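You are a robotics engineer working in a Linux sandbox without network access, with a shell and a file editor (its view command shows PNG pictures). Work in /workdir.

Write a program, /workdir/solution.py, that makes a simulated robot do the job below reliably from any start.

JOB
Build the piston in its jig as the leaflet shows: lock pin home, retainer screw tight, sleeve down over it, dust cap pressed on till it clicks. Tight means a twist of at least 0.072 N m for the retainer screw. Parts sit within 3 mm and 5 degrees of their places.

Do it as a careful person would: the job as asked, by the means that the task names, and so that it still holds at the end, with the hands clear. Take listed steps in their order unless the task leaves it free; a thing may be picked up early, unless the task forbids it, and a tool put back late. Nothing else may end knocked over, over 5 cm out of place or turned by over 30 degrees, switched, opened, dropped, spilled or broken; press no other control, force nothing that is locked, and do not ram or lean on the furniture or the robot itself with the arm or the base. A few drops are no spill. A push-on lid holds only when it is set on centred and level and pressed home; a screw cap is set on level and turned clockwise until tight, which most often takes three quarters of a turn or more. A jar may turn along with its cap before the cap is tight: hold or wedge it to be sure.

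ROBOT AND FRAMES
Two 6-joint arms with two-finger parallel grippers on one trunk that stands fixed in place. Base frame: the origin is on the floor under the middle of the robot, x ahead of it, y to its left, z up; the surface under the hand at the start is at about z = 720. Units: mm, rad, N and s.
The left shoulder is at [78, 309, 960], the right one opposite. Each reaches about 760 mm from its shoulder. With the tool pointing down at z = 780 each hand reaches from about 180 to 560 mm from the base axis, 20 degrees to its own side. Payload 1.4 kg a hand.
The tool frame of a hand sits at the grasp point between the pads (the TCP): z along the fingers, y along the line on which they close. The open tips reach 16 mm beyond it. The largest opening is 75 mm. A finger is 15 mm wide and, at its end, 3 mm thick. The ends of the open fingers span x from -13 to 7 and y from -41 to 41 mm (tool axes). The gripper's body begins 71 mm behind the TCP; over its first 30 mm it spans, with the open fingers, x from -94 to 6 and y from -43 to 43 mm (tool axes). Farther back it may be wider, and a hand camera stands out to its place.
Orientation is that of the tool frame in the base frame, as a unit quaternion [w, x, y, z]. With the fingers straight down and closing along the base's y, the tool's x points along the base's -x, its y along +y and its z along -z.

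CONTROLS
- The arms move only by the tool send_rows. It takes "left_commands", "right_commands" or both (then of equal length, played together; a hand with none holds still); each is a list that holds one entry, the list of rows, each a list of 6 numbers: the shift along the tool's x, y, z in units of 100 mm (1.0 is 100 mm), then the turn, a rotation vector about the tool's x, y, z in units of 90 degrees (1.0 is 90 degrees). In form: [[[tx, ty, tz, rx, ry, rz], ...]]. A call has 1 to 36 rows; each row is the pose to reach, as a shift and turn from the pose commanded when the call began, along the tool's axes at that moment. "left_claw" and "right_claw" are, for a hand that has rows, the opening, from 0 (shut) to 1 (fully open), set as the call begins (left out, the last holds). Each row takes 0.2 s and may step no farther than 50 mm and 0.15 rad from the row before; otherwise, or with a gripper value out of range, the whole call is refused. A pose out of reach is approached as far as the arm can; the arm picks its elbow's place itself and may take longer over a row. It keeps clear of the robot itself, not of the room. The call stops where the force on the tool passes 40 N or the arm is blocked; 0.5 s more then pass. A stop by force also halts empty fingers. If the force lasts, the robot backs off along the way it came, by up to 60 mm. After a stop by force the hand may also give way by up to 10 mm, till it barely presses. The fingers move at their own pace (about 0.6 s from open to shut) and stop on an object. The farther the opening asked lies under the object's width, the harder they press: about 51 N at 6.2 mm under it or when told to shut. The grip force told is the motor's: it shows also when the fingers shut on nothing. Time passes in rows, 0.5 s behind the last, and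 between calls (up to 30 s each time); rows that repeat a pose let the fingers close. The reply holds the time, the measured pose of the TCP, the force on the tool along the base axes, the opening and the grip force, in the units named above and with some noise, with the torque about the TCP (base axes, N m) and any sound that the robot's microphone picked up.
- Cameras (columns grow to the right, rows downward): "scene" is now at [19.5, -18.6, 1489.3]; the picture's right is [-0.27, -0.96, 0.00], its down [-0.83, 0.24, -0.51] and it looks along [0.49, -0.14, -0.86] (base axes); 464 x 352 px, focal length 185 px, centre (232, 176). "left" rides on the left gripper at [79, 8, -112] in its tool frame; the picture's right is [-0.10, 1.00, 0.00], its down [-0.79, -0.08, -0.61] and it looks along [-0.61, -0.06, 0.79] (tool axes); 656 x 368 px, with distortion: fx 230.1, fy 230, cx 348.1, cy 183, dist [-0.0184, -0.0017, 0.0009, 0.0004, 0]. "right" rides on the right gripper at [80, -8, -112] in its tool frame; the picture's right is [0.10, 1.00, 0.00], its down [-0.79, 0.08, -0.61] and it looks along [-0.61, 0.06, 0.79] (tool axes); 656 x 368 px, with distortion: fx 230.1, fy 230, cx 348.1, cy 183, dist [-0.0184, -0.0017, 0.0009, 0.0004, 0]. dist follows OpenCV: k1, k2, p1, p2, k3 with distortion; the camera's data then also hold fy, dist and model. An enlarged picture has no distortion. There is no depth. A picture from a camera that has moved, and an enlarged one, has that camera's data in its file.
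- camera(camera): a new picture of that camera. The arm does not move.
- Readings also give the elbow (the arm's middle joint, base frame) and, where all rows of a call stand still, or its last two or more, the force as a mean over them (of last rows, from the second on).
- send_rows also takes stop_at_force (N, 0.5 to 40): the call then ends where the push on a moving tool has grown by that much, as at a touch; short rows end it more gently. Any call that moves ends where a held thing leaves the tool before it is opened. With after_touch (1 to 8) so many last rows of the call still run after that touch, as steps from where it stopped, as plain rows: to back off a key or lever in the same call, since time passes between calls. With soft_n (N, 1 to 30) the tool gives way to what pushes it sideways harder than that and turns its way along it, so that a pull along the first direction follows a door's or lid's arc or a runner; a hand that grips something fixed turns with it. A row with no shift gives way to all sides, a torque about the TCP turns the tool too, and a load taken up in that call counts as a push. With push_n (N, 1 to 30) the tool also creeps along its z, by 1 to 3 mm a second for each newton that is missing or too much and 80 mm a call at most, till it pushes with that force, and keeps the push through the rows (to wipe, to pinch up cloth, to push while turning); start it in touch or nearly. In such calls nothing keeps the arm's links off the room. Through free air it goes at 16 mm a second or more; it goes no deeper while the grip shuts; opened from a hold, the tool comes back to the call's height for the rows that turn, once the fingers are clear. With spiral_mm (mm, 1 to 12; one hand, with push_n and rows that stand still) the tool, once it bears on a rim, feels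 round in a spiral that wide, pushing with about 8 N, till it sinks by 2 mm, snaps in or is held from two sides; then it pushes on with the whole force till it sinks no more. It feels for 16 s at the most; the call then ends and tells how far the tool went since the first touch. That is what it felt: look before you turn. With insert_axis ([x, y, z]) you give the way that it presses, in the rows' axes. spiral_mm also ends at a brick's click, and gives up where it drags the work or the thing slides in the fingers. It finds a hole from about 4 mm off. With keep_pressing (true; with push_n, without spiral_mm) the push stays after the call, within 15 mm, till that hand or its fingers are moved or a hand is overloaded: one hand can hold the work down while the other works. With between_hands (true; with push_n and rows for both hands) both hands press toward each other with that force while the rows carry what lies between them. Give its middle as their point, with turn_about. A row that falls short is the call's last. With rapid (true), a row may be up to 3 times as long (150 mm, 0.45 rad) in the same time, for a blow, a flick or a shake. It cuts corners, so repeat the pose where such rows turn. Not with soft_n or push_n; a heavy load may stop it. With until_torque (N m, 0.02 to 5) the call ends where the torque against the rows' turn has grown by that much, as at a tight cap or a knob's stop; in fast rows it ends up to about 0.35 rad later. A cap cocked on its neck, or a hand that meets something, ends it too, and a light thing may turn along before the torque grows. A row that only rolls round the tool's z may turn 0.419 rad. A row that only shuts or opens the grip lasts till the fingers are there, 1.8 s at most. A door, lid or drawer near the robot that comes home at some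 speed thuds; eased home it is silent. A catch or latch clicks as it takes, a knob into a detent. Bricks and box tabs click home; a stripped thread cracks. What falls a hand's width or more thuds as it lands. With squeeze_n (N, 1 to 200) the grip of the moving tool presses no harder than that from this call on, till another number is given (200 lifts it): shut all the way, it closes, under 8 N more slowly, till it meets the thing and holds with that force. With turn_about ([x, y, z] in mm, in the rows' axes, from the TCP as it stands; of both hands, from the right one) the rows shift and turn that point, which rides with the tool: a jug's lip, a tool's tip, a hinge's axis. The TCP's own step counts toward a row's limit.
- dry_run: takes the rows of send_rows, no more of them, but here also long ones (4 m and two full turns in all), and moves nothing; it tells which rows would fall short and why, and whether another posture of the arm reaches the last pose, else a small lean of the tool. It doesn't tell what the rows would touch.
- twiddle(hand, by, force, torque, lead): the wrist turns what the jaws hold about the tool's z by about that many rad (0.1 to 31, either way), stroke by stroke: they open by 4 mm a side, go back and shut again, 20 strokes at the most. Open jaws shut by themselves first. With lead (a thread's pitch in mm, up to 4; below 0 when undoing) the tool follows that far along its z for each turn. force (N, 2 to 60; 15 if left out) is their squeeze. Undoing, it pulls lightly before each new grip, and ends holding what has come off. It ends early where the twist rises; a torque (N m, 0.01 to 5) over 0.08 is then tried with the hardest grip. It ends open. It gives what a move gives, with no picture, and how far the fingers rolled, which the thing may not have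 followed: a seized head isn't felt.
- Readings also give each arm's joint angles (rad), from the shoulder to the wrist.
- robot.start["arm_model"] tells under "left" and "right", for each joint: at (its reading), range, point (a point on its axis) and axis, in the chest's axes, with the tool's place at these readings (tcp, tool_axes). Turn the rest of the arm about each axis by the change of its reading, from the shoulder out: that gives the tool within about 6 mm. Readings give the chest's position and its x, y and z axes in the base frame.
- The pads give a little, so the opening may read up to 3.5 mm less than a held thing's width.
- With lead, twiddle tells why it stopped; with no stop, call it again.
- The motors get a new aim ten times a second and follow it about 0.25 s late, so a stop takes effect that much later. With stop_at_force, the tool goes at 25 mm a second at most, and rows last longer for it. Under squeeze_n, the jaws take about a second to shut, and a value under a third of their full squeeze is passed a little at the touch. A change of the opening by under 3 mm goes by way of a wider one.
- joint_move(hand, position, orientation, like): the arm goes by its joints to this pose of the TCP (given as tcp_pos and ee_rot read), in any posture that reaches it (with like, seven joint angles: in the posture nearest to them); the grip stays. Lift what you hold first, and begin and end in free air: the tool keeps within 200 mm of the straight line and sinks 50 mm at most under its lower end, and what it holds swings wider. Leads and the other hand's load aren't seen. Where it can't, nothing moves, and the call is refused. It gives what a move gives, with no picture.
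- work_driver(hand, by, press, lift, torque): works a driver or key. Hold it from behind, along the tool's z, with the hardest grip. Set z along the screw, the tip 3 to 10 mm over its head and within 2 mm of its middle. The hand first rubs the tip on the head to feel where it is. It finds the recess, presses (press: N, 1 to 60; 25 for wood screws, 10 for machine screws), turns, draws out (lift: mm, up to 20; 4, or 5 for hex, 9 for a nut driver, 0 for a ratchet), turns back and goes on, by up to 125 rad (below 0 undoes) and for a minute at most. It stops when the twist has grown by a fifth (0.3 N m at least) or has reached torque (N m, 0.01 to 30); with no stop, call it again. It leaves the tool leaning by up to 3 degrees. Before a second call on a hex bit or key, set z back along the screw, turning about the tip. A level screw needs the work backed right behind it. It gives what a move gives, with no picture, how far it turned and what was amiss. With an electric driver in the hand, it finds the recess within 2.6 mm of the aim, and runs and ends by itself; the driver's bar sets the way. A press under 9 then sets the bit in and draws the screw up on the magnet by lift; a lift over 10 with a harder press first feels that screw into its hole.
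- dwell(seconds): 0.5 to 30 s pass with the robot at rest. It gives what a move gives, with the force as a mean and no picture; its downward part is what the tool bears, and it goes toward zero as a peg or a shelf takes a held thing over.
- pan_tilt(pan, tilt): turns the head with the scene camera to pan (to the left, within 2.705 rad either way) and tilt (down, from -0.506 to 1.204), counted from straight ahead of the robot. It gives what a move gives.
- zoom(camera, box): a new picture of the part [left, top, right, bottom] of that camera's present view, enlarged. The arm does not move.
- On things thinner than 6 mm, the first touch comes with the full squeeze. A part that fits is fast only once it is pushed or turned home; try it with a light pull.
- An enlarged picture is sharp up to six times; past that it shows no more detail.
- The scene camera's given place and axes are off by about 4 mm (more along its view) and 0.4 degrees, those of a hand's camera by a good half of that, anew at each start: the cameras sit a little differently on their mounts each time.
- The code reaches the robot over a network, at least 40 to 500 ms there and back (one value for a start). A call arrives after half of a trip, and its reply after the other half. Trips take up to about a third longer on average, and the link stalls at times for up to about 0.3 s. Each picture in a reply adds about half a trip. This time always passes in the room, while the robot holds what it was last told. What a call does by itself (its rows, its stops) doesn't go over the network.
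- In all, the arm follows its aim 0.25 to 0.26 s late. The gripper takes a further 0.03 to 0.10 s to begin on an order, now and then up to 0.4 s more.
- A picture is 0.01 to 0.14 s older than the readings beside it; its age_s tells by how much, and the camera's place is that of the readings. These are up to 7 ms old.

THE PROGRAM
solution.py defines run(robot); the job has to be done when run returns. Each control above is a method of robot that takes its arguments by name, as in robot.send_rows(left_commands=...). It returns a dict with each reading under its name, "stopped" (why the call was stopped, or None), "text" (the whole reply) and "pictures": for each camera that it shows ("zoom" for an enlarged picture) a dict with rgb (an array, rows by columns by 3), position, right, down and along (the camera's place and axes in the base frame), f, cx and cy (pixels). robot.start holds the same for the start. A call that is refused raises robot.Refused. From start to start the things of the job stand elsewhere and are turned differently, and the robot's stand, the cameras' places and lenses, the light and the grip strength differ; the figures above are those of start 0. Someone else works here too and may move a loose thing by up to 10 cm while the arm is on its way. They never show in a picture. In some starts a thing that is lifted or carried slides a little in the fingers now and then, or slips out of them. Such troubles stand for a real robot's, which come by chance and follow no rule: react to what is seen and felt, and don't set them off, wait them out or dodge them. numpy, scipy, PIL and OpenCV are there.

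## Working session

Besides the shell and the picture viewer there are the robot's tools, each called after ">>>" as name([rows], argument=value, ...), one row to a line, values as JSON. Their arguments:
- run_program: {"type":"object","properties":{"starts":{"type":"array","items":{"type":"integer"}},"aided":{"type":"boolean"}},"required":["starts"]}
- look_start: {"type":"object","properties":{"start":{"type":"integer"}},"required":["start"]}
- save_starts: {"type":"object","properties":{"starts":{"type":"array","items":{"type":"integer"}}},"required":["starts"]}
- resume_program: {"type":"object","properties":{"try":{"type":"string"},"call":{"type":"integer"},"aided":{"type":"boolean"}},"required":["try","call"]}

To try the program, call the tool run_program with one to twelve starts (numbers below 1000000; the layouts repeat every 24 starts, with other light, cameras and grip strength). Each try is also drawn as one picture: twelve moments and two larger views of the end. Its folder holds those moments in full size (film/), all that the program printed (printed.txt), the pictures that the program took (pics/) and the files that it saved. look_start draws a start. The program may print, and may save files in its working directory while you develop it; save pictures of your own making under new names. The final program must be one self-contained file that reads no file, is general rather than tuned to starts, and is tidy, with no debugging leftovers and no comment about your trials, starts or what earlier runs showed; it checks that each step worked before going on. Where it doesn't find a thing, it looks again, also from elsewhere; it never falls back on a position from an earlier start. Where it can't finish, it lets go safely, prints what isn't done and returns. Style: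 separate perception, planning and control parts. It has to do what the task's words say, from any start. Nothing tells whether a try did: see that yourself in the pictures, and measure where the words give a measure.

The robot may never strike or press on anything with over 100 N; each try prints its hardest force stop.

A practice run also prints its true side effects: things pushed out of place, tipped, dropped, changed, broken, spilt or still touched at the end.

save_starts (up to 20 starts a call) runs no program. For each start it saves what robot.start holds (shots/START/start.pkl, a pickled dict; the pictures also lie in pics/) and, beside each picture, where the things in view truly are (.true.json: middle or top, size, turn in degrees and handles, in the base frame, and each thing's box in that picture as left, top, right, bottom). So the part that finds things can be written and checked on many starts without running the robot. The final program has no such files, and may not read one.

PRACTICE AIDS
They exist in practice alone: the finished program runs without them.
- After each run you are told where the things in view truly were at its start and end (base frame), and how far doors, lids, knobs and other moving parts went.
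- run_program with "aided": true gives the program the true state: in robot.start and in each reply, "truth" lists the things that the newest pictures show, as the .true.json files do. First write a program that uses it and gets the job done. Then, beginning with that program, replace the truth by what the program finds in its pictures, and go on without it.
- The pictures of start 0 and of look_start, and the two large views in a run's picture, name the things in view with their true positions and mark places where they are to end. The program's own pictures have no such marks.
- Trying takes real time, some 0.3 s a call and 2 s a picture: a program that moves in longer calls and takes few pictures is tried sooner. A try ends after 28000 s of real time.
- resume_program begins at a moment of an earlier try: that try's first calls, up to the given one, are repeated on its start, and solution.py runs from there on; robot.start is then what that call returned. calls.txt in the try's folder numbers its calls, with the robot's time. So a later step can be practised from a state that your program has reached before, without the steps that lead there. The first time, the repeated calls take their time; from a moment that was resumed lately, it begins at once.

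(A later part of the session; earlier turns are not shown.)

```bash
cd /workdir; cat dev/t62.py; cat build.py; cat dev/harness.py; cat dev/e3.py; free -m
```

```text
"""memory peaks of the heavy steps"""
import resource
print('bare',rss())
from vw import *
import tracemalloc
print('imported',rss())
c=loadck('/workdir/runs/035_start84/ck_rod.pkl'); b=c.bench; print('loaded',rss())
def peak(label,f):
    tracemalloc.start(); t=time.time(); r=f(); p=tracemalloc.get_traced_memory(); tracemalloc.stop()
    print('%-14s peak %4d MB kept %3d  %.1fs rss %d max %d'%(label,p[1]>>20,p[0]>>20,time.time()-t,rss(),resource.getrusage(0).ru_maxrss>>10)); return r
L,R=c.arms; tgt=place(b.seat(PARTS['pin']),[0,0,-3])
v=c.eyes.first_view; c.eyes.overview=lambda: View(v.rgb,v.focal,v.centre+.5,v.pose)
R.reserved=[R.posture]
peak('lookout',lambda: c.planner.lookout(L,tgt,['jig']))
R.reserved=[]
peak('overlook',lambda: c.planner.overlook(np.array([400,0,728.]),(220,330),90*DEG))
peak('route',lambda: c.planner.route(L,c.parking(L)))
for n in ('pin','seal','screw','cap'): peak('choose '+n,lambda: c.grasps.choose(PARTS[n]))
peak('push',lambda: c.grasps.choose_push(PARTS['pin'],b.seat(PARTS['pin'])))
peak('stroke',lambda: c.grasps.choose_stroke(shift(b.seat(PARTS['screw'])[:3,3]),c.arms,14))
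keep=dict(b.poses)
peak('survey_again',c.eyes.survey_again)
w=c.eyes.overview(); c.eyes.mark_known(w,'rod')
peak('likely',lambda: c.eyes.likely_poses(w,'rod')); del w
peak('survey',c.eyes.survey)
w,th=loadv(files('035_start84',['*ex_rod'])[0]); kind=KINDS['rod']; m=place(th[0][1],kind.middle)
peak('settle',lambda: settle_on(w,kind,kind.lying(kind.rests[0],m,kind.headings(kind.rests[0])),25,4))
peak('tumbled',lambda: tumbled(w,kind,m,25))
w,th=loadv(files('035_start84',['*me_rod'])[0])
peak('slide jig',lambda: slide(w,KINDS['jig'].shape,th[0][1][None],45))
peak('fit jig',lambda: Fit([w],KINDS['jig'].shape,th[0][1],belief(th[0][1],15,.1),WIDE))
"""python3 build.py [devscript]  -> solution.py (src/*.py joined; a dev script is appended if given)"""
import glob,sys
text="\n\n\n".join(open(f).read().strip("\n") for f in sorted(glob.glob('/workdir/src/*.py')))+"\n"
open('/workdir/dev/lib.py','w').write(text)
if len(sys.argv)>1 and sys.argv[1]=='lib': sys.exit()
for f in sys.argv[1:]: text+="\n\n"+open(f).read()
open('/workdir/solution.py','w').write(text)
print(len(text.splitlines()),'lines')
# ---- dev harness ----
import pickle,os,time,traceback,re
from PIL import Image
np.set_printoptions(precision=2,suppress=True,linewidth=170)
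CAP=3200
import builtins
LOGF=[None]
def print(*a,**k):
    k.pop('flush',None); k.pop('file',None)
    if LOGF[0] is None: return builtins.print(*a,**k)
    builtins.print(*a,file=LOGF[0],flush=True,**k)
    t=' '.join(str(x) for x in a)
    if re.match(r'(rod|pin|seal|retainer|screw|sleeve|cap): |FAILED|MOUNTED|TIME UP|While|Traceback',t): builtins.print('[%d]'%PX.n,t[:150],flush=True)
class TimeUp(BaseException): pass
class Proxy:
    def __init__(s,robot): s.r=robot; s.start=robot.start; s.n=0; s.Refused=robot.Refused; s.truth={}; s.clock=0
    def __getattr__(s,k):
        if k.startswith('__'): raise AttributeError(k)
        def f(**a):
            out=getattr(s.r,k)(**a); s.n+=1; s.clock=out.get('clock',s.clock); s.last=out
            for t in out.get('truth') or []:
                o=s.truth.get(t['name']); s.truth[t['name']]=t
                if o and 'driver' in t['name'] and {k:v for k,v in o.items() if k!='box'}!={k:v for k,v in t.items() if k!='box'}: print('   [reply %d] DRIVER'%s.n,{k:v for k,v in t.items() if k!='box'})
            if out.get('stopped') or out.get('heard') or 'out of reach' in out.get('text',''): print('   [reply %d]'%s.n,str(out.get('stopped'))[:110],'heard',out.get('heard'),'out of reach' in out.get('text',''),flush=True)
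            if s.clock>CAP: raise TimeUp()
            return out
        return f
def plain(o,memo):
    if isinstance(o,Proxy): return ('proxy',)
    if isinstance(o,View): return ('view',o.rgb,o.focal,o.centre+.5,o.pose)
    for n,k in KINDS.items():
        if o is k.shape: return ('shape',n)
    if isinstance(o,dict): return ('dict',{k:plain(v,memo) for k,v in o.items()})
    if isinstance(o,(list,tuple)): return ('list' if isinstance(o,list) else 'tuple',[plain(v,memo) for v in o])
    if type(o).__name__ in globals() and hasattr(o,'__dict__') and type(o).__name__!='Rotation':
        if id(o) in memo: return ('ref',id(o))
        memo[id(o)]=1; return ('obj',type(o).__name__,id(o),plain(vars(o),memo))
    return ('raw',o)
def unplain(p,memo,proxy):
    k=p[0]
    if k=='proxy': return proxy
    if k=='view': return View(*p[1:])
    if k=='shape': return KINDS[p[1]].shape
    if k=='dict': return {a:unplain(b,memo,proxy) for a,b in p[1].items()}
    if k in('list','tuple'): return (list if k=='list' else tuple)(unplain(v,memo,proxy) for v in p[1])
    if k=='ref': return memo[p[1]]
    if k=='obj':
        o=memo[p[2]]=object.__new__(globals()[p[1]]); vars(o).update(unplain(p[3],memo,proxy)); return o
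    return p[1]
def save(label,job):
    pickle.dump((PX.n,plain(job,{})),open('ck_%s.pkl'%label,'wb')); print('== checkpoint',label,'call',PX.n,'t %.0f cpu %.0f'%(PX.clock,time.process_time()))
def restore(path):
    PX.n,p=pickle.load(open(path,'rb')); return unplain(p,{},PX)
def proxy(robot):
    global PX; PX=Proxy(robot); return PX
NV=[0]
def keep(view,things,label):
    NV[0]+=1; os.makedirs('v',exist_ok=True)
    pickle.dump(dict(rgb=view.rgb,f=view.focal,c=view.centre+.5,pose=view.pose,screens=plain(view.screens,{}),things=plain(list(things),{})),open('v/%03d_c%d_%s.pkl'%(NV[0],PX.n,label),'wb'))
_Fit=Fit.__init__
def wrap_method(cls,name,after):
    f=getattr(cls,name)
    def g(*a,**k):
        r=f(*a,**k); after(r,*a,**k); return r
    setattr(cls,name,g)
def sd(info):
    return np.sqrt(np.diag(np.linalg.inv(info+1e-6*np.eye(6))))*np.repeat([1,1/DEG],3)
def show(T): return untwist(T)*np.repeat([1,1/DEG],3)
def log(*a): print('[%d %.0fs]'%(PX.n,PX.clock),*a,flush=True)
def before_method(cls,name,before):
    f=getattr(cls,name)
    def g(*a,**k):
        before(*a,**k); return f(*a,**k)
    setattr(cls,name,g)
LOOKS=[]
def instrument(views=True):
    wrap_method(Eyes,'look',lambda v,e,arm,*a: LOOKS.append((v,arm.side)))
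    def flush(e,names,label,last=4):
        if views:
            for v,side in LOOKS[-last:]:
                th=[(e.bench.shapes[n],e.bench.poses[n]) for n in names if n in e.bench.poses]+[(e.bench.shapes[a.load],a.tool@a.grip) for a in e.arms if a.load]
                keep(v,th,label+'_'+side[0])
        LOOKS.clear()
    globals()['flush']=flush
    f0=Eyes.examine; s0=settle_on; SC=[]
    def so(*a,**k):
        r=s0(*a,**k); SC.append(round(r.score,2) if r else None); return r
    globals()['settle_on']=so
    def examine(e,arm,name,**a):
        T=e.bench.poses[name]; t=arm.tool; SC.clear(); r=f0(e,arm,name,**a); U=e.bench.poses[name]
        log('examine',name,arm.side,a or '',r and round(r.score,2),'at',e.bench.middle(name),U[:3,2],'moved',place(U,KINDS[name].middle)-place(T,KINDS[name].middle),'turn',rotation_vector(U[:3,:3]@T[:3,:3].T)/DEG,'dz %.1f'%(arm.tool-t)[2,3],'scores',np.array(SC))
        LOOKS[-1][0].pose=arm.camera; flush(e,[name],('st_' if a else 'ex_')+name,1); return r
    Eyes.examine=examine
    def ins(r,e,arms,part):
        log('inspect',part.name,'score %.2f edges %.2f worst %.2f col %.2f'%(r.score,r.edges,r.worst,r.colour),show(inv(e.bench.seat(part))@r.pose),'misfit',e.bench.misfit(part)*[1,1,1/DEG]); flush(e,['jig',part.name],'done_'+part.name)
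    wrap_method(Eyes,'gauge_stack',lambda r,e,arms: flush(e,['retainer'],'gauge',1))
    r0=Eyes.refine
    def refine(e,arm,name):
        T=e.bench.poses[name]; t=arm.tool; r=r0(e,arm,name); U=e.bench.poses[name]
        log('refine',name,'score %.2f seen %.2f'%(r.score,r.seen),'moved',place(U,KINDS[name].middle)-place(T,KINDS[name].middle),'turn',rotation_vector(U[:3,:3]@T[:3,:3].T)/DEG,'dz %.1f'%(arm.tool-t)[2,3])
        LOOKS[-1][0].pose=arm.camera; flush(e,[name],'rf_'+name,1); return r
    Eyes.refine=refine
    TW={}
    def tf(r,arm,p,ways):
        mz=(arm.moment+np.cross(-arm.tool[:3,:3]@p/1000,arm.force))[2]; TW.update(mz=mz,tw=-2*r-mz,w=arm.width,end=place(arm.tool,p))
    wrap_method(Arm,'twist_felt',tf)
    def tn(r,t,stroke):
        log('stroke',len(stroke),'met',r and round(r,3),*(['Mz %.3f tw %.3f w %.1f'%(TW['mz'],TW['tw'],TW['w']),'end',TW['end']-[*t.axis[:2],t.seat[2,3]]] if TW else []),'seat',t.seat[:2,3]-t.axis[:2]); TW.clear()
    wrap_method(Tightening,'turn',tn)
    wrap_method(Eyes,'likely_poses',lambda r,e,v,n: (log('likely',n,[place(T,KINDS[n].middle).round().tolist() for T in r[:5]]),keep(v,[(e.bench.shapes[n],T) for T in r[:3]],'likely_'+n)))
    wrap_method(Eyes,'pick_out',lambda r,e,v,n: PX.clock>20 and (log('pick_out',n,*([e.bench.middle(n).round(),e.bench.poses[n][:3,2]] if n in e.bench.poses else [None])),keep(v,[(e.bench.shapes[n],e.bench.poses[n])] if n in e.bench.poses else [],'search_'+n)))
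    wrap_method(Eyes,'survey',lambda r,e: log('survey',{n:e.bench.middle(n).round().tolist() for n in KINDS if n in e.bench.poses}))
    wrap_method(GraspPlanner,'choose_stroke',lambda r,g,*a: log('choose_stroke',r[0].side,len(r[1]),'tilt %d'%round(np.arccos(-r[1][0][2,2])/DEG)))
    wrap_method(Eyes,'inspect',ins)
    wrap_method(GraspPlanner,'choose_push',lambda m,g,part,seat: log('push',m.arm.side,'cost %.1f'%m.cost,'z',(seat@m.grasp)[:3,2],'y',(seat@m.grasp)[:3,1],'lever',g.leverage((seat@m.grasp)[None],seat)))
    def fl(fit,e,arm,views,*a):
        log('  load',arm.load,len(views),'edges',np.array([Fit.judge(v,e.bench.shapes[arm.load],fit.pose)[0] for v in views]),'change',show(fit.pose@inv(arm.tool@arm.grip))[3:],place(fit.pose,PARTS[arm.load].tip)-place(arm.tool@arm.grip,PARTS[arm.load].tip),'w %.1f'%arm.width)
    wrap_method(Eyes,'fit_load',fl)
    wrap_method(Eyes,'follow_stack',lambda fit,e,name,views,*a,**k: fit and log('  seated',name,'edges',np.array([Fit.judge(v,e.bench.shapes[name],fit.pose)[0] for v in views]),'at',place(inv(e.bench.poses['jig']),fit.pose[:3,3]),'axis',(fit.pose[:3,2]@e.bench.poses['jig'][:3,:3])/DEG))
    wrap_method(Eyes,'register',lambda fit,e,arm,v: log('  reg',arm.side,'%.2f'%fit.edges,show(inv(e.bench.poses['jig'])@fit.pose)))
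    wrap_method(Eyes,'check_grip',lambda r,e,arm: flush(e,[],'grip_'+arm.load,1))
    def me(r,e,arm,obs,part):
        flush(e,['jig',part.on],'me_'+part.name); T=inv(e.bench.seat(part))@arm.tool@arm.grip
        log('measure',part.name,'tip',place(T,part.tip)-part.tip,'axis',T[:2,2]/DEG,'spin %.1f'%(bearing(T[:3,0])/DEG))
    wrap_method(Eyes,'measure',me)
    wrap_method(Arm,'line_up',lambda r,arm,T,p,way,gap,tol,*a: log('line_up',r,'lead',arm.lead_joint(p,way)[0],'miss',arm.miss(T,p,way,gap,tol)[0]))
    wrap_method(Arm,'advance',lambda r,arm,T,p,way,*a,**k: log('advance',a,'off',place(arm.tool,p)-place(T,p),'rot',rotation_vector(arm.tool[:3,:3]@T[:3,:3].T)/DEG))
    wrap_method(Arm,'line',lambda r,arm,T,*a,**k: log('line',arm.side[0],'off',(arm.tool-T)[:3,3],'rot',rotation_vector(arm.tool[:3,:3]@T[:3,:3].T)/DEG))
    wrap_method(Arm,'set_jaws',lambda r,arm,o,**k: log('jaws',arm.side[0],o,'->',arm.width))
    def ch(m,g,part):
        part=m.part; r=(m,m.seats); d=lambda T:'tilt %d slope %d'%(np.arccos(-T[2,2])/DEG*np.sign(-T[2,0]),abs(np.arcsin(T[2,1]))/DEG)
        log('choose',part.name,m.arm.side,'hold',part.holds.index(m.hold),'seat' if r[1] else 'TOPPLE' if m.topples else 'LAY','cost %.1f'%m.cost,'spare %d skew %d'%(m.opening-m.hold.width,m.skew/DEG),d(m.tool_on(g.bench.poses[part.name])),'|',d(m.goal@m.grasp))
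    wrap_method(GraspPlanner,'choose',ch)
    wrap_method(Arm,'lean',lambda r,arm,T,p,F,*a,**k: log('  lean F %.1f'%norm(F),'off',place(arm.tool,p)-place(T,p),'rot',rotation_vector(arm.tool[:3,:3]@T[:3,:3].T)/DEG,'read',arm.force))
    wrap_method(Arm,'feed',lambda r,arm,T,p,way,*a,**k: log('feed',r,'left %.1f'%arm.behind(T,p,way)))
    def nl(arm,goal,ways):
        import sys
        with open('lag.txt','a') as f: f.write(' '.join([arm.side,sys._getframe(2).f_code.co_name]+['%.5f'%x for x in np.r_[arm.q,arm.aim,ways,goal-arm.posture,arm.droop,arm.band,arm.poise]])+'\n')
    before_method(Arm,'note_lag',nl)
START=int(os.getcwd().split('start')[-1]) if 'start' in os.getcwd() else -1
def dev_run(robot,ck=None,only=None):
    LOGF[0]=open('log.txt','w'); px=proxy(robot); job=Job(px)
    if ck:
        c=restore(ck); job.cell=c; job.bench=c.bench; job.eyes=c.eyes; job.handling=Handling(c)
    instrument(); t0=time.time()
    try:
        if not ck: job.cell.wake(); save('woken',job.cell)
        for part in PARTS.values():
            if part.name in job.bench.mounted or only and part.name not in only: continue
            try: job.mount(part)
            except job.troubles as t:
                print('FAILED',part.name,t); break
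            save(part.name,job.cell); print('== real %.0f'%(time.time()-t0))
        job.withdraw()
    except TimeUp: print('TIME UP')
    except Exception: print(traceback.format_exc()); builtins.print(traceback.format_exc()[-900:])
    print('MOUNTED',job.bench.mounted,'t %.0f'%PX.clock)
def run(robot):
    dev_run(robot)
               total        used        free      shared  buff/cache   available
Mem:            3987         387        3292          13         574        3600
Swap:              0           0           0
```

```bash
cd /workdir; cat src/00_head.py src/10_geometry.py src/22_kinematics.py src/24_arm_model.py
```

```text
"""Builds the sleeved piston in its jig, in the order of the leaflet.

The file has five parts: geometry, models, perception, planning and control; the job itself comes last.
Lengths are in mm and angles in rad. The world frame is the base frame, set true on the jig.
"""
import contextlib
import functools
import itertools

import cv2
import numpy as np
from numpy.lib.stride_tricks import sliding_window_view
from scipy.sparse.csgraph import dijkstra
from scipy.spatial import ConvexHull
from scipy.spatial.transform import Rotation


class Trouble(Exception):
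    """A step did not work and may be tried again."""


class NoWay(Trouble):
    """No free way leads to a posture."""


class Stopped(Trouble):
    """The robot has cut a move short."""
# ======================================================================================================
# Geometry
# ======================================================================================================

X, Y, Z = np.eye(3)
CROSS = np.array([np.cross(np.eye(3), axis).ravel() for axis in (X, Y, Z)])
DEG = np.pi / 180
norm = np.linalg.norm


def unit(v):
    v = np.asarray(v, float)
    return v / np.maximum(norm(v, axis=-1, keepdims=True), 1e-12)


def wrap(angle):
    return (angle + np.pi) % (2 * np.pi) - np.pi


def bearing(v):
    return np.arctan2(v[..., 1], v[..., 0])


def rotation(vector):
    vector = np.asarray(vector, float)
    angle = norm(vector, axis=-1)[..., None, None]
    K = (unit(vector) @ CROSS).reshape(vector.shape[:-1] + (3, 3))
    return np.eye(3) + np.sin(angle) * K + (1 - np.cos(angle)) * K @ K


def rotation_vector(R):
    return Rotation.from_matrix(R.reshape(-1, 3, 3)).as_rotvec().reshape(R.shape[:-1])


def frame(R=np.eye(3), p=(0, 0, 0)):
    """A pose, or a stack of poses, as 4 x 4 matrices."""
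    R, p = np.asarray(R, float), np.asarray(p, float)
    T = np.zeros(np.broadcast_shapes(R.shape[:-2], p.shape[:-1]) + (4, 4))
    T[..., :3, :3], T[..., :3, 3], T[..., 3, 3] = R, p, 1
    return T


def shift(p):
    return frame(p=p)


def spin(axis, angle):
    return frame(rotation(np.multiply.outer(angle, axis)))


def swung(T, point, angle):
    """The pose turned about the upright through a point."""
    return shift(point) @ spin(Z, angle) @ shift(-point) @ T


def inv(T):
    R = np.swapaxes(T[..., :3, :3], -1, -2)
    return frame(R, -(R @ T[..., :3, 3:])[..., 0])


def place(T, points):
    """The points, given in the frame T, in the frame that T is given in."""
    points = np.asarray(points, float)
    origin = T[..., :3, 3] if points.ndim == 1 else T[..., None, :3, 3]
    return points @ np.swapaxes(T[..., :3, :3], -1, -2) + origin


def twist(x):
    x = np.asarray(x, float)
    return frame(rotation(x[..., 3:]), x[..., :3])


def untwist(T):
    return np.concatenate([T[..., :3, 3], rotation_vector(T[..., :3, :3])], -1)


def adjoint(T):
    """Carries a small twist from the frame T into the frame that T is given in."""
    R = T[:3, :3]
    return np.block([[R, np.cross(T[:3, 3], R.T).T], [np.zeros((3, 3)), R]])


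def turn_between(a, b):
    axis = np.cross(a, b)
    return rotation(unit(axis) * np.arctan2(norm(axis), np.dot(a, b)))


def angle_between(a, b):
    return np.arccos(np.clip(np.sum(unit(a) * unit(b), -1), -1, 1))


def between(A, B, count):
    """Poses on the straight way from A to B, both included."""
    t = np.linspace(0, 1, count + 1)[:, None]
    turn = rotation_vector(B[:3, :3] @ A[:3, :3].T)
    return frame(rotation(t * turn) @ A[:3, :3], A[:3, 3] + t * (B[:3, 3] - A[:3, 3]))


DOWN = spin(Y, np.pi)


def leaning(heading, tilt):
    """A tool with level jaws: straight down, then leaned by tilt toward heading, away from its camera."""
    return spin(Z, heading) @ spin(Y, -np.asarray(tilt)) @ DOWN


def grid(*axes):
    """All combinations of the values, one array for each axis."""
    return [a.ravel() for a in np.meshgrid(*axes, indexing="ij")]
class Kinematics:
    """One arm as its motors know it. Angles count from the posture with the upper arm up and the tool down."""

    JOINTS = [0, 1, 3, 4, 5, 6]
    REST = np.array([0, 0, 1, 1, 1, 0]) * np.pi / 2
    AXES = np.array([Z, Y, Y, Y, X, Z])

    def __init__(self, model, chest):
        at, span, points, axes = (np.array(model[k])[self.JOINTS] for k in ("at", "range", "point", "axis"))
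        T = chest
        for i in range(6):
            axis, point = unit(axes[i]), points[i].copy()
            axes[i], points[i] = T[:3, :3] @ axis, place(T, point)
            T = T @ shift(point) @ spin(axis, self.REST[i] - at[i]) @ shift(-point)
        self.sign = np.sign(np.sum(axes * self.AXES, 1))
        self.low, self.high = np.sort(self.sign[:, None] * (span - self.REST[:, None]), 1).T
        wrist = np.array([points[5, 0], 0, points[4, 2]])
        self.base = points[0] * [1, 1, 0]
        self.links = np.diff([self.base, *points[1:4], wrist], axis=0) * [1, 0, 1]
        self.reach = (place(T, model["tcp"]) - wrist) * [-1, 0, -1]

    def from_readings(self, joints):
        return self.sign * (np.array(joints)[self.JOINTS] - self.REST)

    def to_readings(self, q):
        return np.insert(self.sign * q + self.REST, 2, 0).tolist()

    def chain(self, q):
        """The tool's pose, and each joint's axis and a point on it; q may be a stack of postures."""
        q = np.asarray(q, float)
        R, p = np.eye(3), self.base + np.zeros(q.shape[:-1] + (3,))
        axes, points = [], []
        for i in range(6):
            R = R @ rotation(q[..., i, None] * self.AXES[i])
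            axes.append(R @ self.AXES[i])
            points.append(p)
            if i < 4:
                p = p + R @ self.links[i]
        R = R @ DOWN[:3, :3]
        return frame(R, p + R @ self.reach), np.stack(axes, -2), np.stack(points, -2)

    def pose(self, q):
        return self.chain(q)[0]

    def jacobian(self, q, point=(0, 0, 0)):
        """Shift of a point of the tool and turn of the tool (rows) for a turn of each joint (columns)."""
        T, axes, points = self.chain(q)
        return np.vstack([np.cross(axes, place(T, point) - points).T, axes.T])

    def solve(self, T):
        """The posture for a pose or for a stack of poses; NaN where the arm is too short."""
        R = T[..., :3, :3]
        wrist = T[..., :3, 3] - R @ self.reach - self.base
        swing = bearing(wrist)
        R = rotation(-swing[..., None] * Z) @ R @ DOWN[:3, :3]
        pitch = np.arctan2(R[..., 0, 2], R[..., 2, 2])
        yaw, roll = -np.arcsin(np.clip(R[..., 1, 2], -1, 1)), np.arctan2(R[..., 1, 0], R[..., 1, 1])
        shoulder, upper, fore, neck = self.links[:, 2] + 1j * self.links[:, 0]
        span = wrist[..., 2] + 1j * norm(wrist[..., :2], axis=-1) - shoulder - neck * np.exp(1j * pitch)
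        cosine = (abs(span) ** 2 - abs(upper) ** 2 - abs(fore) ** 2) / (2 * abs(upper * fore))
        elbow = np.arccos(np.where(abs(cosine) < 1, cosine, np.nan)) - np.angle(fore / upper)
        with np.errstate(invalid="ignore"):
            lift = np.angle(span / (upper + fore * np.exp(1j * elbow)))
        return np.stack([swing, lift, elbow, wrap(pitch - lift - elbow), yaw, roll], -1)

    def slack(self, q):
        """How far a posture keeps from the joints' ends, from a stretched elbow and from a locked wrist."""
        low = np.maximum(self.low, [-2.2, -9, -1.2, -9, -1.35, -9])
        high = np.minimum(self.high, [2.2, 9, 9, 9, 1.35, 9])
        return np.nan_to_num(np.minimum(q - low, high - q).min(-1), nan=-1)

    def nearest(self, q, T, weights=(12, 12, 12, 1200, 1200, 1200), trust=1500):
        """Joint angles refined by a reading of the tool's pose, which is finer than their own."""
        A, weights = self.pose(q), np.array(weights)
        miss = np.r_[T[:3, 3] - A[:3, 3], rotation_vector(T[:3, :3] @ A[:3, :3].T)] * weights
        J = self.jacobian(q) * weights[:, None]
        return q + np.linalg.solve(J.T @ J + np.eye(6) * trust ** 2, J.T @ miss)
NO_BALLS = np.zeros((0, 4))


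def hand_balls(opening):
    """Balls (x, y, z, radius) that cover a hand, in the tool's frame; the fingertips are covered closely."""
    balls = [[x, y, -88, 26] for x in (-76, -44, -12) for y in (-26, 26)]
    balls += [[-44, 0, z, 36] for z in (-115, -145)] + [[86, 0, -120, 26], [48, 0, -124, 16], [18, 0, -128, 16]]
    for side in (-1, 1):
        finger = [[x, 1.3, 14.7, 1.3] for x in (5.3, -0.5, -5.5)] + [[x, 1.9, 9, 1.9] for x in (4.7, -3, -10.5)]
        finger += [[x, 2.6, 2, 2.6] for x in (4, -6, -15)] + [[x, 3.5, -7, 3.5] for x in (3, -9, -21)]
        finger += [[x, 5.5, -18, 5.5] for x in (1, -14, -28)] + [[x, 8, -33, 8] for x in (-1, -19, -37)]
        finger += [[x, 14, -55, 14] for x in (-6, -29, -52)] + [[-73, 14, -60, 13]] + [[-87, y, -59, 9.5] for y in (7, 21)]
        finger += [[z - 13.5, 4, z, 4] for z in (-24, -35, -46)]
        balls += [[x, side * (opening / 2 + y), z, r] for x, y, z, r in finger]
    return np.array(balls, float)


class ArmModel:
    """Where an arm truly is for given readings. Its errors are learned from the hand's pictures of the jig."""

    SLACK = np.array([0.15, 0.08, 0, 0, 0.09, 0.09]) * DEG
    SAG = np.array([0, 0, 0, 1, 1, 1]) * 5.8e-3 * DEG
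    SPREAD = np.r_[np.array([1, 1, 1.2, 2.5, 2.5, 2.5]) * DEG, [15] * 3, [DEG] * 3, [2] * 3, [0.5 * DEG] * 3]
    SCATTER = np.array([0.06, 0.06, 0.06, 0.1, 0.1, 0.1]) * DEG
    WEIGHT_AT = np.array([-35.0, 0, -110])

    def __init__(self, kinematics, mount):
        self.kinematics, self.mount = kinematics, mount
        self.errors = np.zeros(18)
        self.trim = np.zeros(6)
        self.sights = []

    def chain(self, q, errors=None):
        """The true pose of the tool, and each joint's axis and a point on it."""
        errors = self.errors + np.r_[self.trim, np.zeros(12)] if errors is None else errors
        T, axes, points = self.kinematics.chain(q)
        lever = np.sum(axes * np.cross(Z, place(T, self.WEIGHT_AT)[..., None, :] - points), -1)
        T, axes, points = self.kinematics.chain(q + errors[:6] + self.SAG * lever)
        base = shift(400 * X + 800 * Z) @ twist(errors[6:12]) @ shift(-400 * X - 800 * Z)
        return base @ T @ twist(errors[12:]), axes, place(base, points)

    def tool(self, q):
        return self.chain(q)[0]

    def solve(self, T, rounds=3):
        """The posture that truly brings the tool to a pose, or to each of a stack of poses; NaN if out of reach."""
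        q = self.kinematics.solve(T)
        guess = np.where(np.isnan(q), [0, 1, -1, -0.5, 0, 0], q)
        for _ in range(rounds):
            q = self.kinematics.solve(T @ inv(self.tool(guess)) @ self.kinematics.pose(guess))
            guess = np.where(np.isnan(q), guess, q)
        return q

    def balls(self, q, opening, extra=NO_BALLS):
        """Centres and radii of the balls that cover the arm, its hand and what that holds."""
        T, axes, points = self.chain(q)
        shoulder, elbow, wrist, neck = (points[..., i, :] for i in (1, 2, 3, 4))
        bend = elbow + 60 * unit(np.cross(wrist - elbow, axes[..., 2, :]))
        arm = [(shoulder + t * (elbow - shoulder), 58) for t in (0.3, 0.65, 1)]
        arm += [(bend + t * (wrist - bend), r) for t, r in ((0.15, 60), (0.4, 45), (0.6, 42), (0.8, 42), (1, 45))]
        arm += [(neck, 45), (neck + 55 * axes[..., 4, :], 48)]
        hand = np.vstack([hand_balls(opening), extra])
        centres = np.concatenate([np.stack([c for c, _ in arm], -2), place(T, hand[:, :3])], -2)
        return centres, np.r_[[r for _, r in arm], hand[:, 3]]

    def motion(self, q, point):
        """Shift of a point of the room that rides with the tool, and the tool's turn, for a turn of each joint."""
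        return self.kinematics.jacobian(q, place(inv(self.tool(q)), point))

    def doubt(self, q, point, scale=1.0):
        """Covariance of that shift and turn, as the joints' play leaves it."""
        J = self.motion(q, point) * self.SCATTER
        return (J @ J.T + np.diag([0.15] * 3 + [0.0003] * 3) ** 2) * scale ** 2

    def learn(self, q, camera, jig, information):
        """Takes in a camera pose that was measured on the jig, with the information on the jig's apparent pose."""
        covariance = np.linalg.inv(information + 1e-4 * np.eye(6)) + self.doubt(q, jig[:3, 3])
        self.sights.append((q, inv(camera) @ jig, np.linalg.cholesky(np.linalg.inv(covariance)).T))
        postures, seen, roots = (np.array(column) for column in zip(*self.sights))

        def misses(errors):
            off = untwist(inv(jig) @ self.chain(postures, errors)[0] @ self.mount @ seen)
            return (roots @ off[..., None])[..., 0]

        weights = np.ones((len(postures), 1))
        for _ in range(5):
            miss = misses(self.errors)
            J = np.array([((misses(self.errors + 1e-3 * step) - miss) * weights).ravel() for step in np.diag(self.SPREAD)]).T * 1e3
            pull = J.T @ (miss * weights).ravel() + self.errors / self.SPREAD
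            self.errors = self.errors - self.SPREAD * np.linalg.solve(J.T @ J + np.eye(18), pull)
            weights = (1 + (misses(self.errors) ** 2).mean(1, keepdims=True) / 6) ** -0.5
        self.trim = np.zeros(6)
        return np.sqrt((misses(self.errors) ** 2).mean(1))

    def set_true(self, q, T):
        """Trims the joints' errors so that this posture gives that pose of the tool."""
        for _ in range(2):
            A = self.tool(q)
            miss = np.r_[T[:3, 3] - A[:3, 3], rotation_vector(T[:3, :3] @ A[:3, :3].T)]
            weights = np.repeat([10, 500], 3)
            J = self.kinematics.jacobian(q) * weights[:, None]
            self.trim = self.trim + np.linalg.solve(J.T @ J + 1e4 * np.eye(6), J.T @ (miss * weights))
```

```bash
cd /workdir; cat src/50_arm.py src/60_cell.py
```

```text
# ======================================================================================================
# Control
# ======================================================================================================

OPEN = 75.0


def camera_pose(picture):
    axes = np.transpose([picture[key] for key in ("right", "down", "along")])
    return frame(Rotation.from_matrix(axes).as_matrix(), picture["position"])


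class Arm:
    """An arm and its gripper. It keeps track of what was commanded, and allows for the joints' friction and droop.

    A moving joint trails its command by band and droop; one at rest stays put under a command that is poise ahead of it.
    """

    BAND = np.array([0.22, 1.3, 0.7, 0.75, 0.65, 0.7]) * DEG
    RUN_UP = np.array([0.55, 0.7, 0.7, 1.0, 1.0, 1.0]) * DEG
    JITTER = np.array([0.07, 0.13, 0.13, 0.17, 0.17, 0.08]) * DEG
    SHAKE = np.array([0, 0, 0, 1.6, 1.6, 2.0]) * DEG
    STIFFNESS = np.array([80, 80, 80, 5, 5, 5]) * 1e3

    def __init__(self, robot, side):
        start = robot.start
        self.robot, self.side = robot, side
        chest = frame(np.transpose(start["chest axes"]), start["chest position"])
        self.kinematics = Kinematics(start["arm_model"][side], chest)
        self.lens = {key: start["pictures"][side][key] for key in ("f", "cx", "cy")}
        self.lens["size"] = np.array(start["pictures"][side]["rgb"].shape[1::-1])
        self.band = self.BAND.copy()
        self.droop, self.poise, self.play = np.zeros((3, 6))
        self.aim = None
        self.load, self.grip = None, None
        self.clicked = False
        self.reserved = []
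        self.other = None
        self.given_mount = inv(self.read(start)) @ camera_pose(start["pictures"][side])
        self.model = ArmModel(self.kinematics, self.given_mount)

    def read(self, reply):
        """Takes in the readings of a reply; gives the tool's pose as read."""
        w, *xyz = reply[self.side + "_ee_rot"]
        T = frame(Rotation.from_quat([*xyz, w]).as_matrix(), reply[self.side + "_tcp_pos"])
        self.q = self.kinematics.nearest(self.kinematics.from_readings(reply[self.side + "_joint angles"]), T)
        self.width = reply[self.side + "_gripper_width"]
        self.force = np.array(reply[self.side + "_force"])
        self.moment = np.array(reply[self.side + "_moment"])
        self.clicked |= any(sound in str(reply.get("heard")) for sound in ("snap", "click"))
        return T

    def read_camera(self, picture):
        """The camera's place in a picture shows whether the arm has crept since the last readings."""
        self.q = self.kinematics.nearest(self.q, camera_pose(picture) @ inv(self.given_mount))

    @property
    def is_empty(self):
        return self.width < 2

    @property
    def posture(self):
        """The joints' angles behind the play of their gears."""
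        return self.q - self.play

    @property
    def tool(self):
        return self.model.tool(self.posture)

    @property
    def camera(self):
        return self.tool @ self.model.mount

    def reach_for(self, T):
        q = self.model.solve(T)
        if (self.kinematics.slack(q) < -0.02).any():
            raise Trouble(f"the {self.side} arm cannot reach there")
        return q

    def jump(self, q):
        """Goes to a posture by the robot's own joint move, which also makes the command known again."""
        T = self.kinematics.pose(q + self.poise)
        x, y, z, w = Rotation.from_matrix(T[:3, :3]).as_quat()
        before = self.q
        self.read(self.robot.joint_move(hand=self.side, position=T[:3, 3].tolist(), orientation=[w, x, y, z],
                                        like=self.kinematics.to_readings(q + self.poise)))
        self.aim = q + self.poise
        self.play = np.clip(self.play + self.q - before, -self.model.SLACK, self.model.SLACK)

    def send(self, aims, opening=None, **options):
        """Commands the postures, one a row. Raises Trouble if the robot stops the call or the load is lost."""
        rows = [self.aim]
        for aim in aims:
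            step = untwist(inv(self.kinematics.pose(rows[-1])) @ self.kinematics.pose(aim))
            rows += list(np.linspace(rows[-1], aim, int(max(norm(step[:3]) / 46, norm(step[3:]) / 0.135)) + 2)[1:])
        if opening is not None:
            options[self.side + "_claw"] = float(np.clip(opening / OPEN, 0, 1))
        for chunk in np.array_split(np.array(rows[1:]), (len(rows) + 34) // 36):
            steps = untwist(inv(self.kinematics.pose(self.aim)) @ self.kinematics.pose(chunk))
            commands = [(steps / np.repeat([100, np.pi / 2], 3)).tolist()]
            reply = self.robot.send_rows(**{self.side + "_commands": commands}, **options)
            q = self.q
            for self.aim in chunk:
                moved = np.clip(q, self.aim - self.droop - self.band, self.aim - self.droop + self.band)
                q, self.play = moved, np.clip(self.play + moved - q, -self.model.SLACK, self.model.SLACK)
            self.read(reply)
            cut_short = reply["stopped"] or "out of reach" in reply["text"] and "out of reach"
            if cut_short:
                self.start_afresh(reply)
            if self.load and self.is_empty:
                raise Trouble(f"the {self.load} slipped out of the fingers")
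            if cut_short:
                raise Stopped(f"the {self.side} arm was stopped: {cut_short}")

    def start_afresh(self, reply):
        """After a stop the robot has changed the commands of both arms; this makes them known again."""
        self.other.read(reply)
        for arm, q in ((self, self.q), (self.other, self.other.q)):
            arm.aim = q
            with contextlib.suppress(self.robot.Refused):
                arm.jump(q)

    def aim_for(self, q, ways):
        """The command under which joints that come along these ways end at q; a way of 0 leaves a joint stuck."""
        offset = self.poise + abs(ways) * (self.droop - self.poise)
        return q + offset + ways * (self.band + self.model.SLACK) + (ways == 0) * self.play

    def strain(self, q, point, force):
        """By how much the joints give way when a point of the tool presses with that force."""
        return force @ self.kinematics.jacobian(q, point)[:3] / self.STIFFNESS

    def note_lag(self, goal, ways):
        """Learns droop and friction from where joints that came along these ways through free air have stopped."""
        lag = (goal - self.posture) * (ways != 0)
        lag *= np.where(abs(lag) > 2.5 * self.JITTER, 0.8, 0.45)
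        band = np.clip(self.band + 0.4 * ways * lag, 0.5 * self.BAND, 1.8 * self.BAND)
        self.droop, self.band = self.droop + lag - ways * (band - self.band), band
        strain = self.aim - self.q
        self.droop = np.clip(np.clip(self.droop, strain - 1.5 * self.band, strain + 1.5 * self.band), -2.5 * DEG, 2.5 * DEG)
        if abs(strain).max() > 5 * DEG:
            self.droop = np.zeros(6)
            raise Trouble(f"something holds the {self.side} arm up")

    def follow(self, postures, speed=200.0, free=True, press=np.zeros(3), **options):
        """Moves through the postures at about that speed (mm/s), easing in and out; gives the joints' last ways.

        free says that it touches nothing; press is a force that the fingertips keep up on the way.
        """
        path = np.vstack([self.posture, postures])
        legs = np.diff(path, axis=0)
        lengths = norm(legs * LEVERS, axis=1) + 1e-6
        along = np.r_[0, np.cumsum(lengths)]
        t = np.linspace(0, 1, int(along[-1] / (0.2 * speed) * 1.25) + 4)[1:]
        stations = along[-1] * (t - 0.1 * np.sin(2 * np.pi * t))
        leg = np.minimum(np.searchsorted(along, stations) - 1, len(legs) - 1)
        rows = path[leg] + legs[leg] * ((stations - along[leg]) / lengths[leg])[:, None]
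        ways = np.sign(legs) * (abs(legs) * len(legs) > 0.6 * self.JITTER + 0.1 * DEG)
        strain = np.array([self.strain(q, 14 * Z, press) for q in rows]) if press.any() else 0
        self.send(self.aim_for(rows, ways[leg]) + strain, **options)
        if free:
            self.note_lag(path[-1], (abs(legs[-1]) * len(legs) > self.RUN_UP) * ways[-1])
        return ways[-1]

    def line(self, T, speed=60.0, free=True, **options):
        """Moves the tool straight to a pose."""
        start = self.tool
        poses = between(start, T, int(norm(T[:3, 3] - start[:3, 3]) / 15) + 1)[1:]
        self.follow(self.reach_for(poses), speed, free, **options)

    def draw_back(self, T):
        """Moves the tool away from what it may touch, straight toward a pose, as far as the arm reaches."""
        poses = between(self.tool, T, 4)[:0:-1]
        self.line(poses[np.argmax(self.kinematics.slack(self.model.solve(poses)) > -0.02)], 40, False)

    def nudge(self, steps, ways):
        """Sets single joints anew: each backs off and creeps along its way to its goal, while the others stick."""
        ways = ways * (steps != 0)
        goal, before = self.posture + steps, self.q
        back = ways * np.maximum(self.RUN_UP + 2 * self.model.SLACK, ways * steps)
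        aims = [self.aim_for(goal - back, -ways)] * 2 + list(self.aim_for(np.linspace(goal - back, goal, 7), ways))
        self.send(aims)
        self.poise = np.clip(self.poise - (self.q - before) * (ways == 0), -self.BAND, self.BAND)
        self.note_lag(goal, ways)

    def lead_joint(self, point, way):
        """The joint that alone carries a point of the tool most nearly along a way, and its turn for each mm of it."""
        J = self.kinematics.jacobian(self.posture, point)[:3]
        lead = np.argmax(abs(way @ unit(J.T).T) * (norm(J, axis=0) > 120) + [0, 0.05, 0, 0, 0, 0])
        return lead, 1 / (way @ J[:, lead])

    def miss(self, T, point, way, gap, tolerance):
        """How far the tool is from standing a gap before the pose T on the lead joint's arc, and each joint's effect.

        Both count in units of the tolerance, which is a distance and an angle.
        """
        lead, rate = self.lead_joint(point, way)
        now = self.model.tool(self.posture + np.eye(6)[lead] * rate * gap)
        J = self.kinematics.jacobian(self.posture, point)
        miss = np.r_[place(T, point) - place(now, point), rotation_vector(T[:3, :3] @ now[:3, :3].T)]
        weights = np.diag(1 / np.repeat(tolerance, 3))
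        weights[:3, :3] -= np.outer(unit(J[:3, lead]), unit(J[:3, lead])) * (1 / tolerance[0] - 0.3)
        return weights @ miss, weights @ J

    def line_up(self, T, point, way, gap, tolerance, content=1.0, tries=10):
        """Sets the tool so that one joint alone can carry it into the pose T. Gives whether it had to move."""
        for attempt in range(tries):
            miss, J = self.miss(T, point, way, gap, tolerance)
            if max(norm(miss[:3]), norm(miss[3:])) < (1 + 0.06 * attempt if attempt else content):
                return attempt > 0
            if norm(miss[:3]) * tolerance[0] > 5 or norm(miss[3:]) * tolerance[1] > 2 * DEG:
                lead, rate = self.lead_joint(point, way)
                self.line(self.model.tool(self.reach_for(T) - np.eye(6)[lead] * rate * gap))
            else:
                along = way @ unit(self.kinematics.jacobian(self.posture, point)[:3].T).T
                self.nudge(best_steps(J, miss, self.JITTER), np.where(abs(along) > 0.25, np.sign(along), 1))
        return True

    def advance(self, T, point, way, beyond=0.0, free=False):
        """Turns the lead joint alone, until a point of the tool is as far along the way as T has it, or beyond."""
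        lead, rate = self.lead_joint(point, way)
        steps = np.eye(6)[lead] * rate * (self.behind(T, point, way) + beyond)
        goal = self.posture + steps
        self.send(self.aim_for(np.linspace(self.posture, goal, 7), np.sign(steps)))
        if free:
            self.note_lag(goal, np.sign(steps))

    def lean(self, T, point, force, shake=False, rows=5):
        """Goes for the pose T and, where a point of the tool is held up, presses there with that force and no other."""
        goal = self.reach_for(T)
        strain = self.strain(self.posture, point, force)
        ways = np.clip((goal - self.posture + strain) / (0.25 * DEG), -1, 1)
        aim = self.aim_for(goal, ways) + strain
        phases = np.arange(8)[:, None] * np.pi / 2 + [0, 0, 0, 0, 1.6, 0.8]
        self.send([*np.linspace(self.aim, aim, rows + 1)[1:], *(aim + self.SHAKE * np.sin(phases))[:8 * shake], aim])

    def feed(self, T, point, way, limit, stride=9.0, enough=1.0, until_click=False):
        """Works a point of the tool along a way to the pose T. Where it sticks, it is pressed and urged onto the axis."""
        least, level, aside = self.behind(T, point, way), 0, np.zeros(3)
        forces = [0, 1.2, 2, 2, *np.geomspace(3, limit, 2 + round(limit / 5)), limit]
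        for _ in range(45):
            if least < enough or level == len(forces) or until_click and self.clicked:
                break
            force = min(forces[level], limit)
            try:
                self.lean(shift(-way * max(least - (4 if level else stride), -1)) @ T, point, force * way + aside, level > 1)
            except Stopped:
                break
            off = place(T, point) - place(self.tool, point)
            gain = least - way @ off
            if gain > 1.5 or way @ off < enough:
                least, level, aside = way @ off, max(level - (gain > 7), 0), 0.3 * aside
            else:
                level += 1
                aside = aside + 0.3 * (off - way * (way @ off)) * (level > 1)
                aside *= min(1, 0.8 * max(force, 1) / max(norm(aside), 1e-6))

    def twist_felt(self, point, ways):
        """The tool's twist about the upright through a point (N m): the mean of the reading and of what the joints' strain shows."""
        J = self.kinematics.jacobian(self.posture, point)[[0, 1, 2, 5]] / self.STIFFNESS / self.JITTER
        strain = (self.aim - self.q - self.droop - ways * self.band) / self.JITTER
        read = np.cross(self.tool[:3, :3] @ point, self.force)[2] - 1000 * self.moment[2]
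        return (np.linalg.lstsq(J.T, strain, rcond=None)[0][3] + read) / 2000

    def behind(self, T, point, way):
        return way @ (place(T, point) - place(self.tool, point))

    def relax(self, **options):
        """Takes the strain out of the joints where they stand."""
        self.send(np.linspace(self.aim, self.q + self.poise, 4)[1:], **options)

    def set_jaws(self, opening, **options):
        self.send([self.q + self.poise] * 7, opening, **options)

    def open_wide(self):
        if self.width < OPEN - 1:
            self.set_jaws(OPEN)


def best_steps(J, miss, jitter):
    """The turns of at most four joints that are expected to leave the least of a miss."""
    best, least = None, np.inf
    for count in (1, 2, 3, 4):
        for chosen in map(list, itertools.combinations(range(6), count)):
            steps = np.zeros(6)
            steps[chosen] = np.linalg.lstsq(J[:, chosen], miss, rcond=None)[0]
            left = np.sum((miss - J @ steps) ** 2) + np.sum((J * jitter)[:, chosen] ** 2)
            if left < least:
                best, least = steps, left
    return best
class Cell:
    """The robot at its bench: what it knows, and the moves that all steps share."""

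    def __init__(self, robot):
        self.bench = Bench()
        self.arms = [Arm(robot, side) for side in ("left", "right")]
        self.arms[0].other, self.arms[1].other = self.arms[::-1]
        self.eyes = Eyes(robot, self.bench, self.arms)
        self.planner = Planner(self.bench, self.arms)
        self.grasps = GraspPlanner(self.planner)

    def parking(self, arm):
        return arm.kinematics.solve(shift([250, np.copysign(450, arm.kinematics.base[1]), 990]) @ DOWN)

    def go(self, arm, q, speed=220.0):
        if norm((q - arm.posture) * LEVERS) > 3:
            arm.follow(self.planner.route(arm, q), speed)

    def park(self, arm):
        if norm((self.parking(arm) - arm.posture) * LEVERS) > 40:
            self.go(arm, self.parking(arm), 260)

    def park_both(self):
        for arm in sorted(self.arms, key=lambda arm: -arm.tool[2, 3]):
            self.park(arm)

    def look_round(self):
        """Takes the hands out of the head's view and brings the places of the loose things up to date; gives the view."""
        self.park_both()
        return self.eyes.survey_again()

    def watch(self, arm, target, but):
        """Brings a hand to where it sees the target; gives a list with that hand, or an empty one."""
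        for _ in range(2):
            q = self.planner.lookout(arm, target, but)
            with contextlib.suppress(NoWay):
                if q is not None:
                    self.go(arm, q)
                    return [arm]
        return []

    def wake(self):
        """Finds the things, and learns where the hands truly are."""
        for arm in self.arms:
            arm.jump(self.parking(arm))
            arm.open_wide()
            self.eyes.fit_mount(arm)
        for pan in (0.0, -0.15, 0.15):
            self.eyes.face_bench(pan)
            self.eyes.survey()
            if all(name in self.bench.poses for name in ("jig", "driver")):
                break
        if "jig" not in self.bench.poses:
            raise Trouble("the jig is not to be found")
        jig = self.bench.poses["jig"]
        self.bench.poses["jig"] = shift([*jig[:2, 3], TABLE]) @ spin(Z, bearing(jig[:3, 0]))
        for arm in self.arms:
            self.calibrate(arm)
            self.park(arm)
        for name in [name for name in PARTS if name not in self.bench.poses]:
            with contextlib.suppress(Trouble):
                self.search(name)

    def calibrate(self, arm, count=8):
        """Shows the jig to a hand's camera from postures that differ as much as they can."""
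        target = place(self.bench.poses["jig"], 45 * Z)
        sights = arm.model.sights
        for _ in range(3 * count):
            if len(sights) >= count:
                return
            first = len(sights) < 2
            q, eyes = self.planner.viewpoints(arm, target, (250, 330) if first else (190, 280), 58 if first else 40, but=["jig"])
            way = unit(eyes - target)
            q = q[(way[:, 2] > 0.35) & (way[:, 2] < 0.9) & (way[:, 0] < 0.3)]
            apart = norm((q[:, None] - ([s[0] for s in sights] or [arm.posture])) * [1.5, 1, 1, 1, 1, 0.6], axis=2).min(1)
            order = np.argsort(-apart if sights else apart)
            with contextlib.suppress(Trouble):
                if len(order):
                    arm.follow(self.planner.route(arm, q[self.planner.random.choice(order[:4])], 55 if first else 30), 260)
                    self.eyes.sight_jig(arm, (45, 28, 20, 14)[min(len(sights), 3)])
        raise Trouble(f"the {arm.side} camera does not make out the jig")

    def overlook(self, target, distances, slope, but=()):
        """Brings a hand over a spot on the table; gives that hand, if one can get there."""
        arm, q = self.planner.overlook(target, distances, slope, but)
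        with contextlib.suppress(NoWay):
            if arm:
                self.park(arm.other)
                arm.open_wide()
                self.go(arm, q)
                return arm
        return None

    def search(self, name):
        """Looks for a loose part with the head's camera, then with the hands', first where the head cannot see."""
        bench, eyes = self.bench, self.eyes
        view = self.look_round()
        (eyes.mark_unchanged if name in eyes.first_poses else eyes.mark_known)(view, name)
        if self.follow_up(name, eyes.likely_poses(view, name)[:4]):
            return
        x, y = grid(*(np.arange(low, high, 20.0) for low, high in AREA.T))
        spots = np.c_[x, y, np.full(len(x), TABLE + 8)]
        near = norm(spots[:, None] - spots[::3], axis=2) < 90
        chance = np.where(view.screened(spots), 10.0, 1.0) * (np.min([p.distance(spots + 5 * Z) for p in bench.prisms()], 0) > 0)
        chance *= 1 + 19 * (norm(spots - eyes.last_seen.get(name, 0), axis=1) < 160)
        for _ in range(9):
            around = near[:, (chance @ near).argmax()]
            target = np.average(spots[around], 0, chance[around] + 1e-9)
            chance[around] *= 0.5
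            arm = self.overlook(target, (220, 330), 90 * DEG)
            if arm:
                view = eyes.look(arm, target, 130)
                chance[view.inside(view.project(spots), 30) & ~view.screened(spots) & (norm(spots - target, axis=1) < 150)] *= 0.05
                eyes.mark_known(view, name)
                if self.follow_up(name, eyes.likely_poses(view, name)[:1]):
                    return
        raise Trouble(f"the {name} is not to be found")

    def follow_up(self, name, poses):
        """Takes a close look at each place where a part may lie; gives whether it was found."""
        for T in poses:
            self.bench.poses[name] = T
            arm = self.overlook(self.bench.middle(name), (170, 240), 62 * DEG, [name])
            if arm and self.eyes.examine(arm, name, fallen=True):
                return True
            self.eyes.forget(name, refuted=True)
        return False
```

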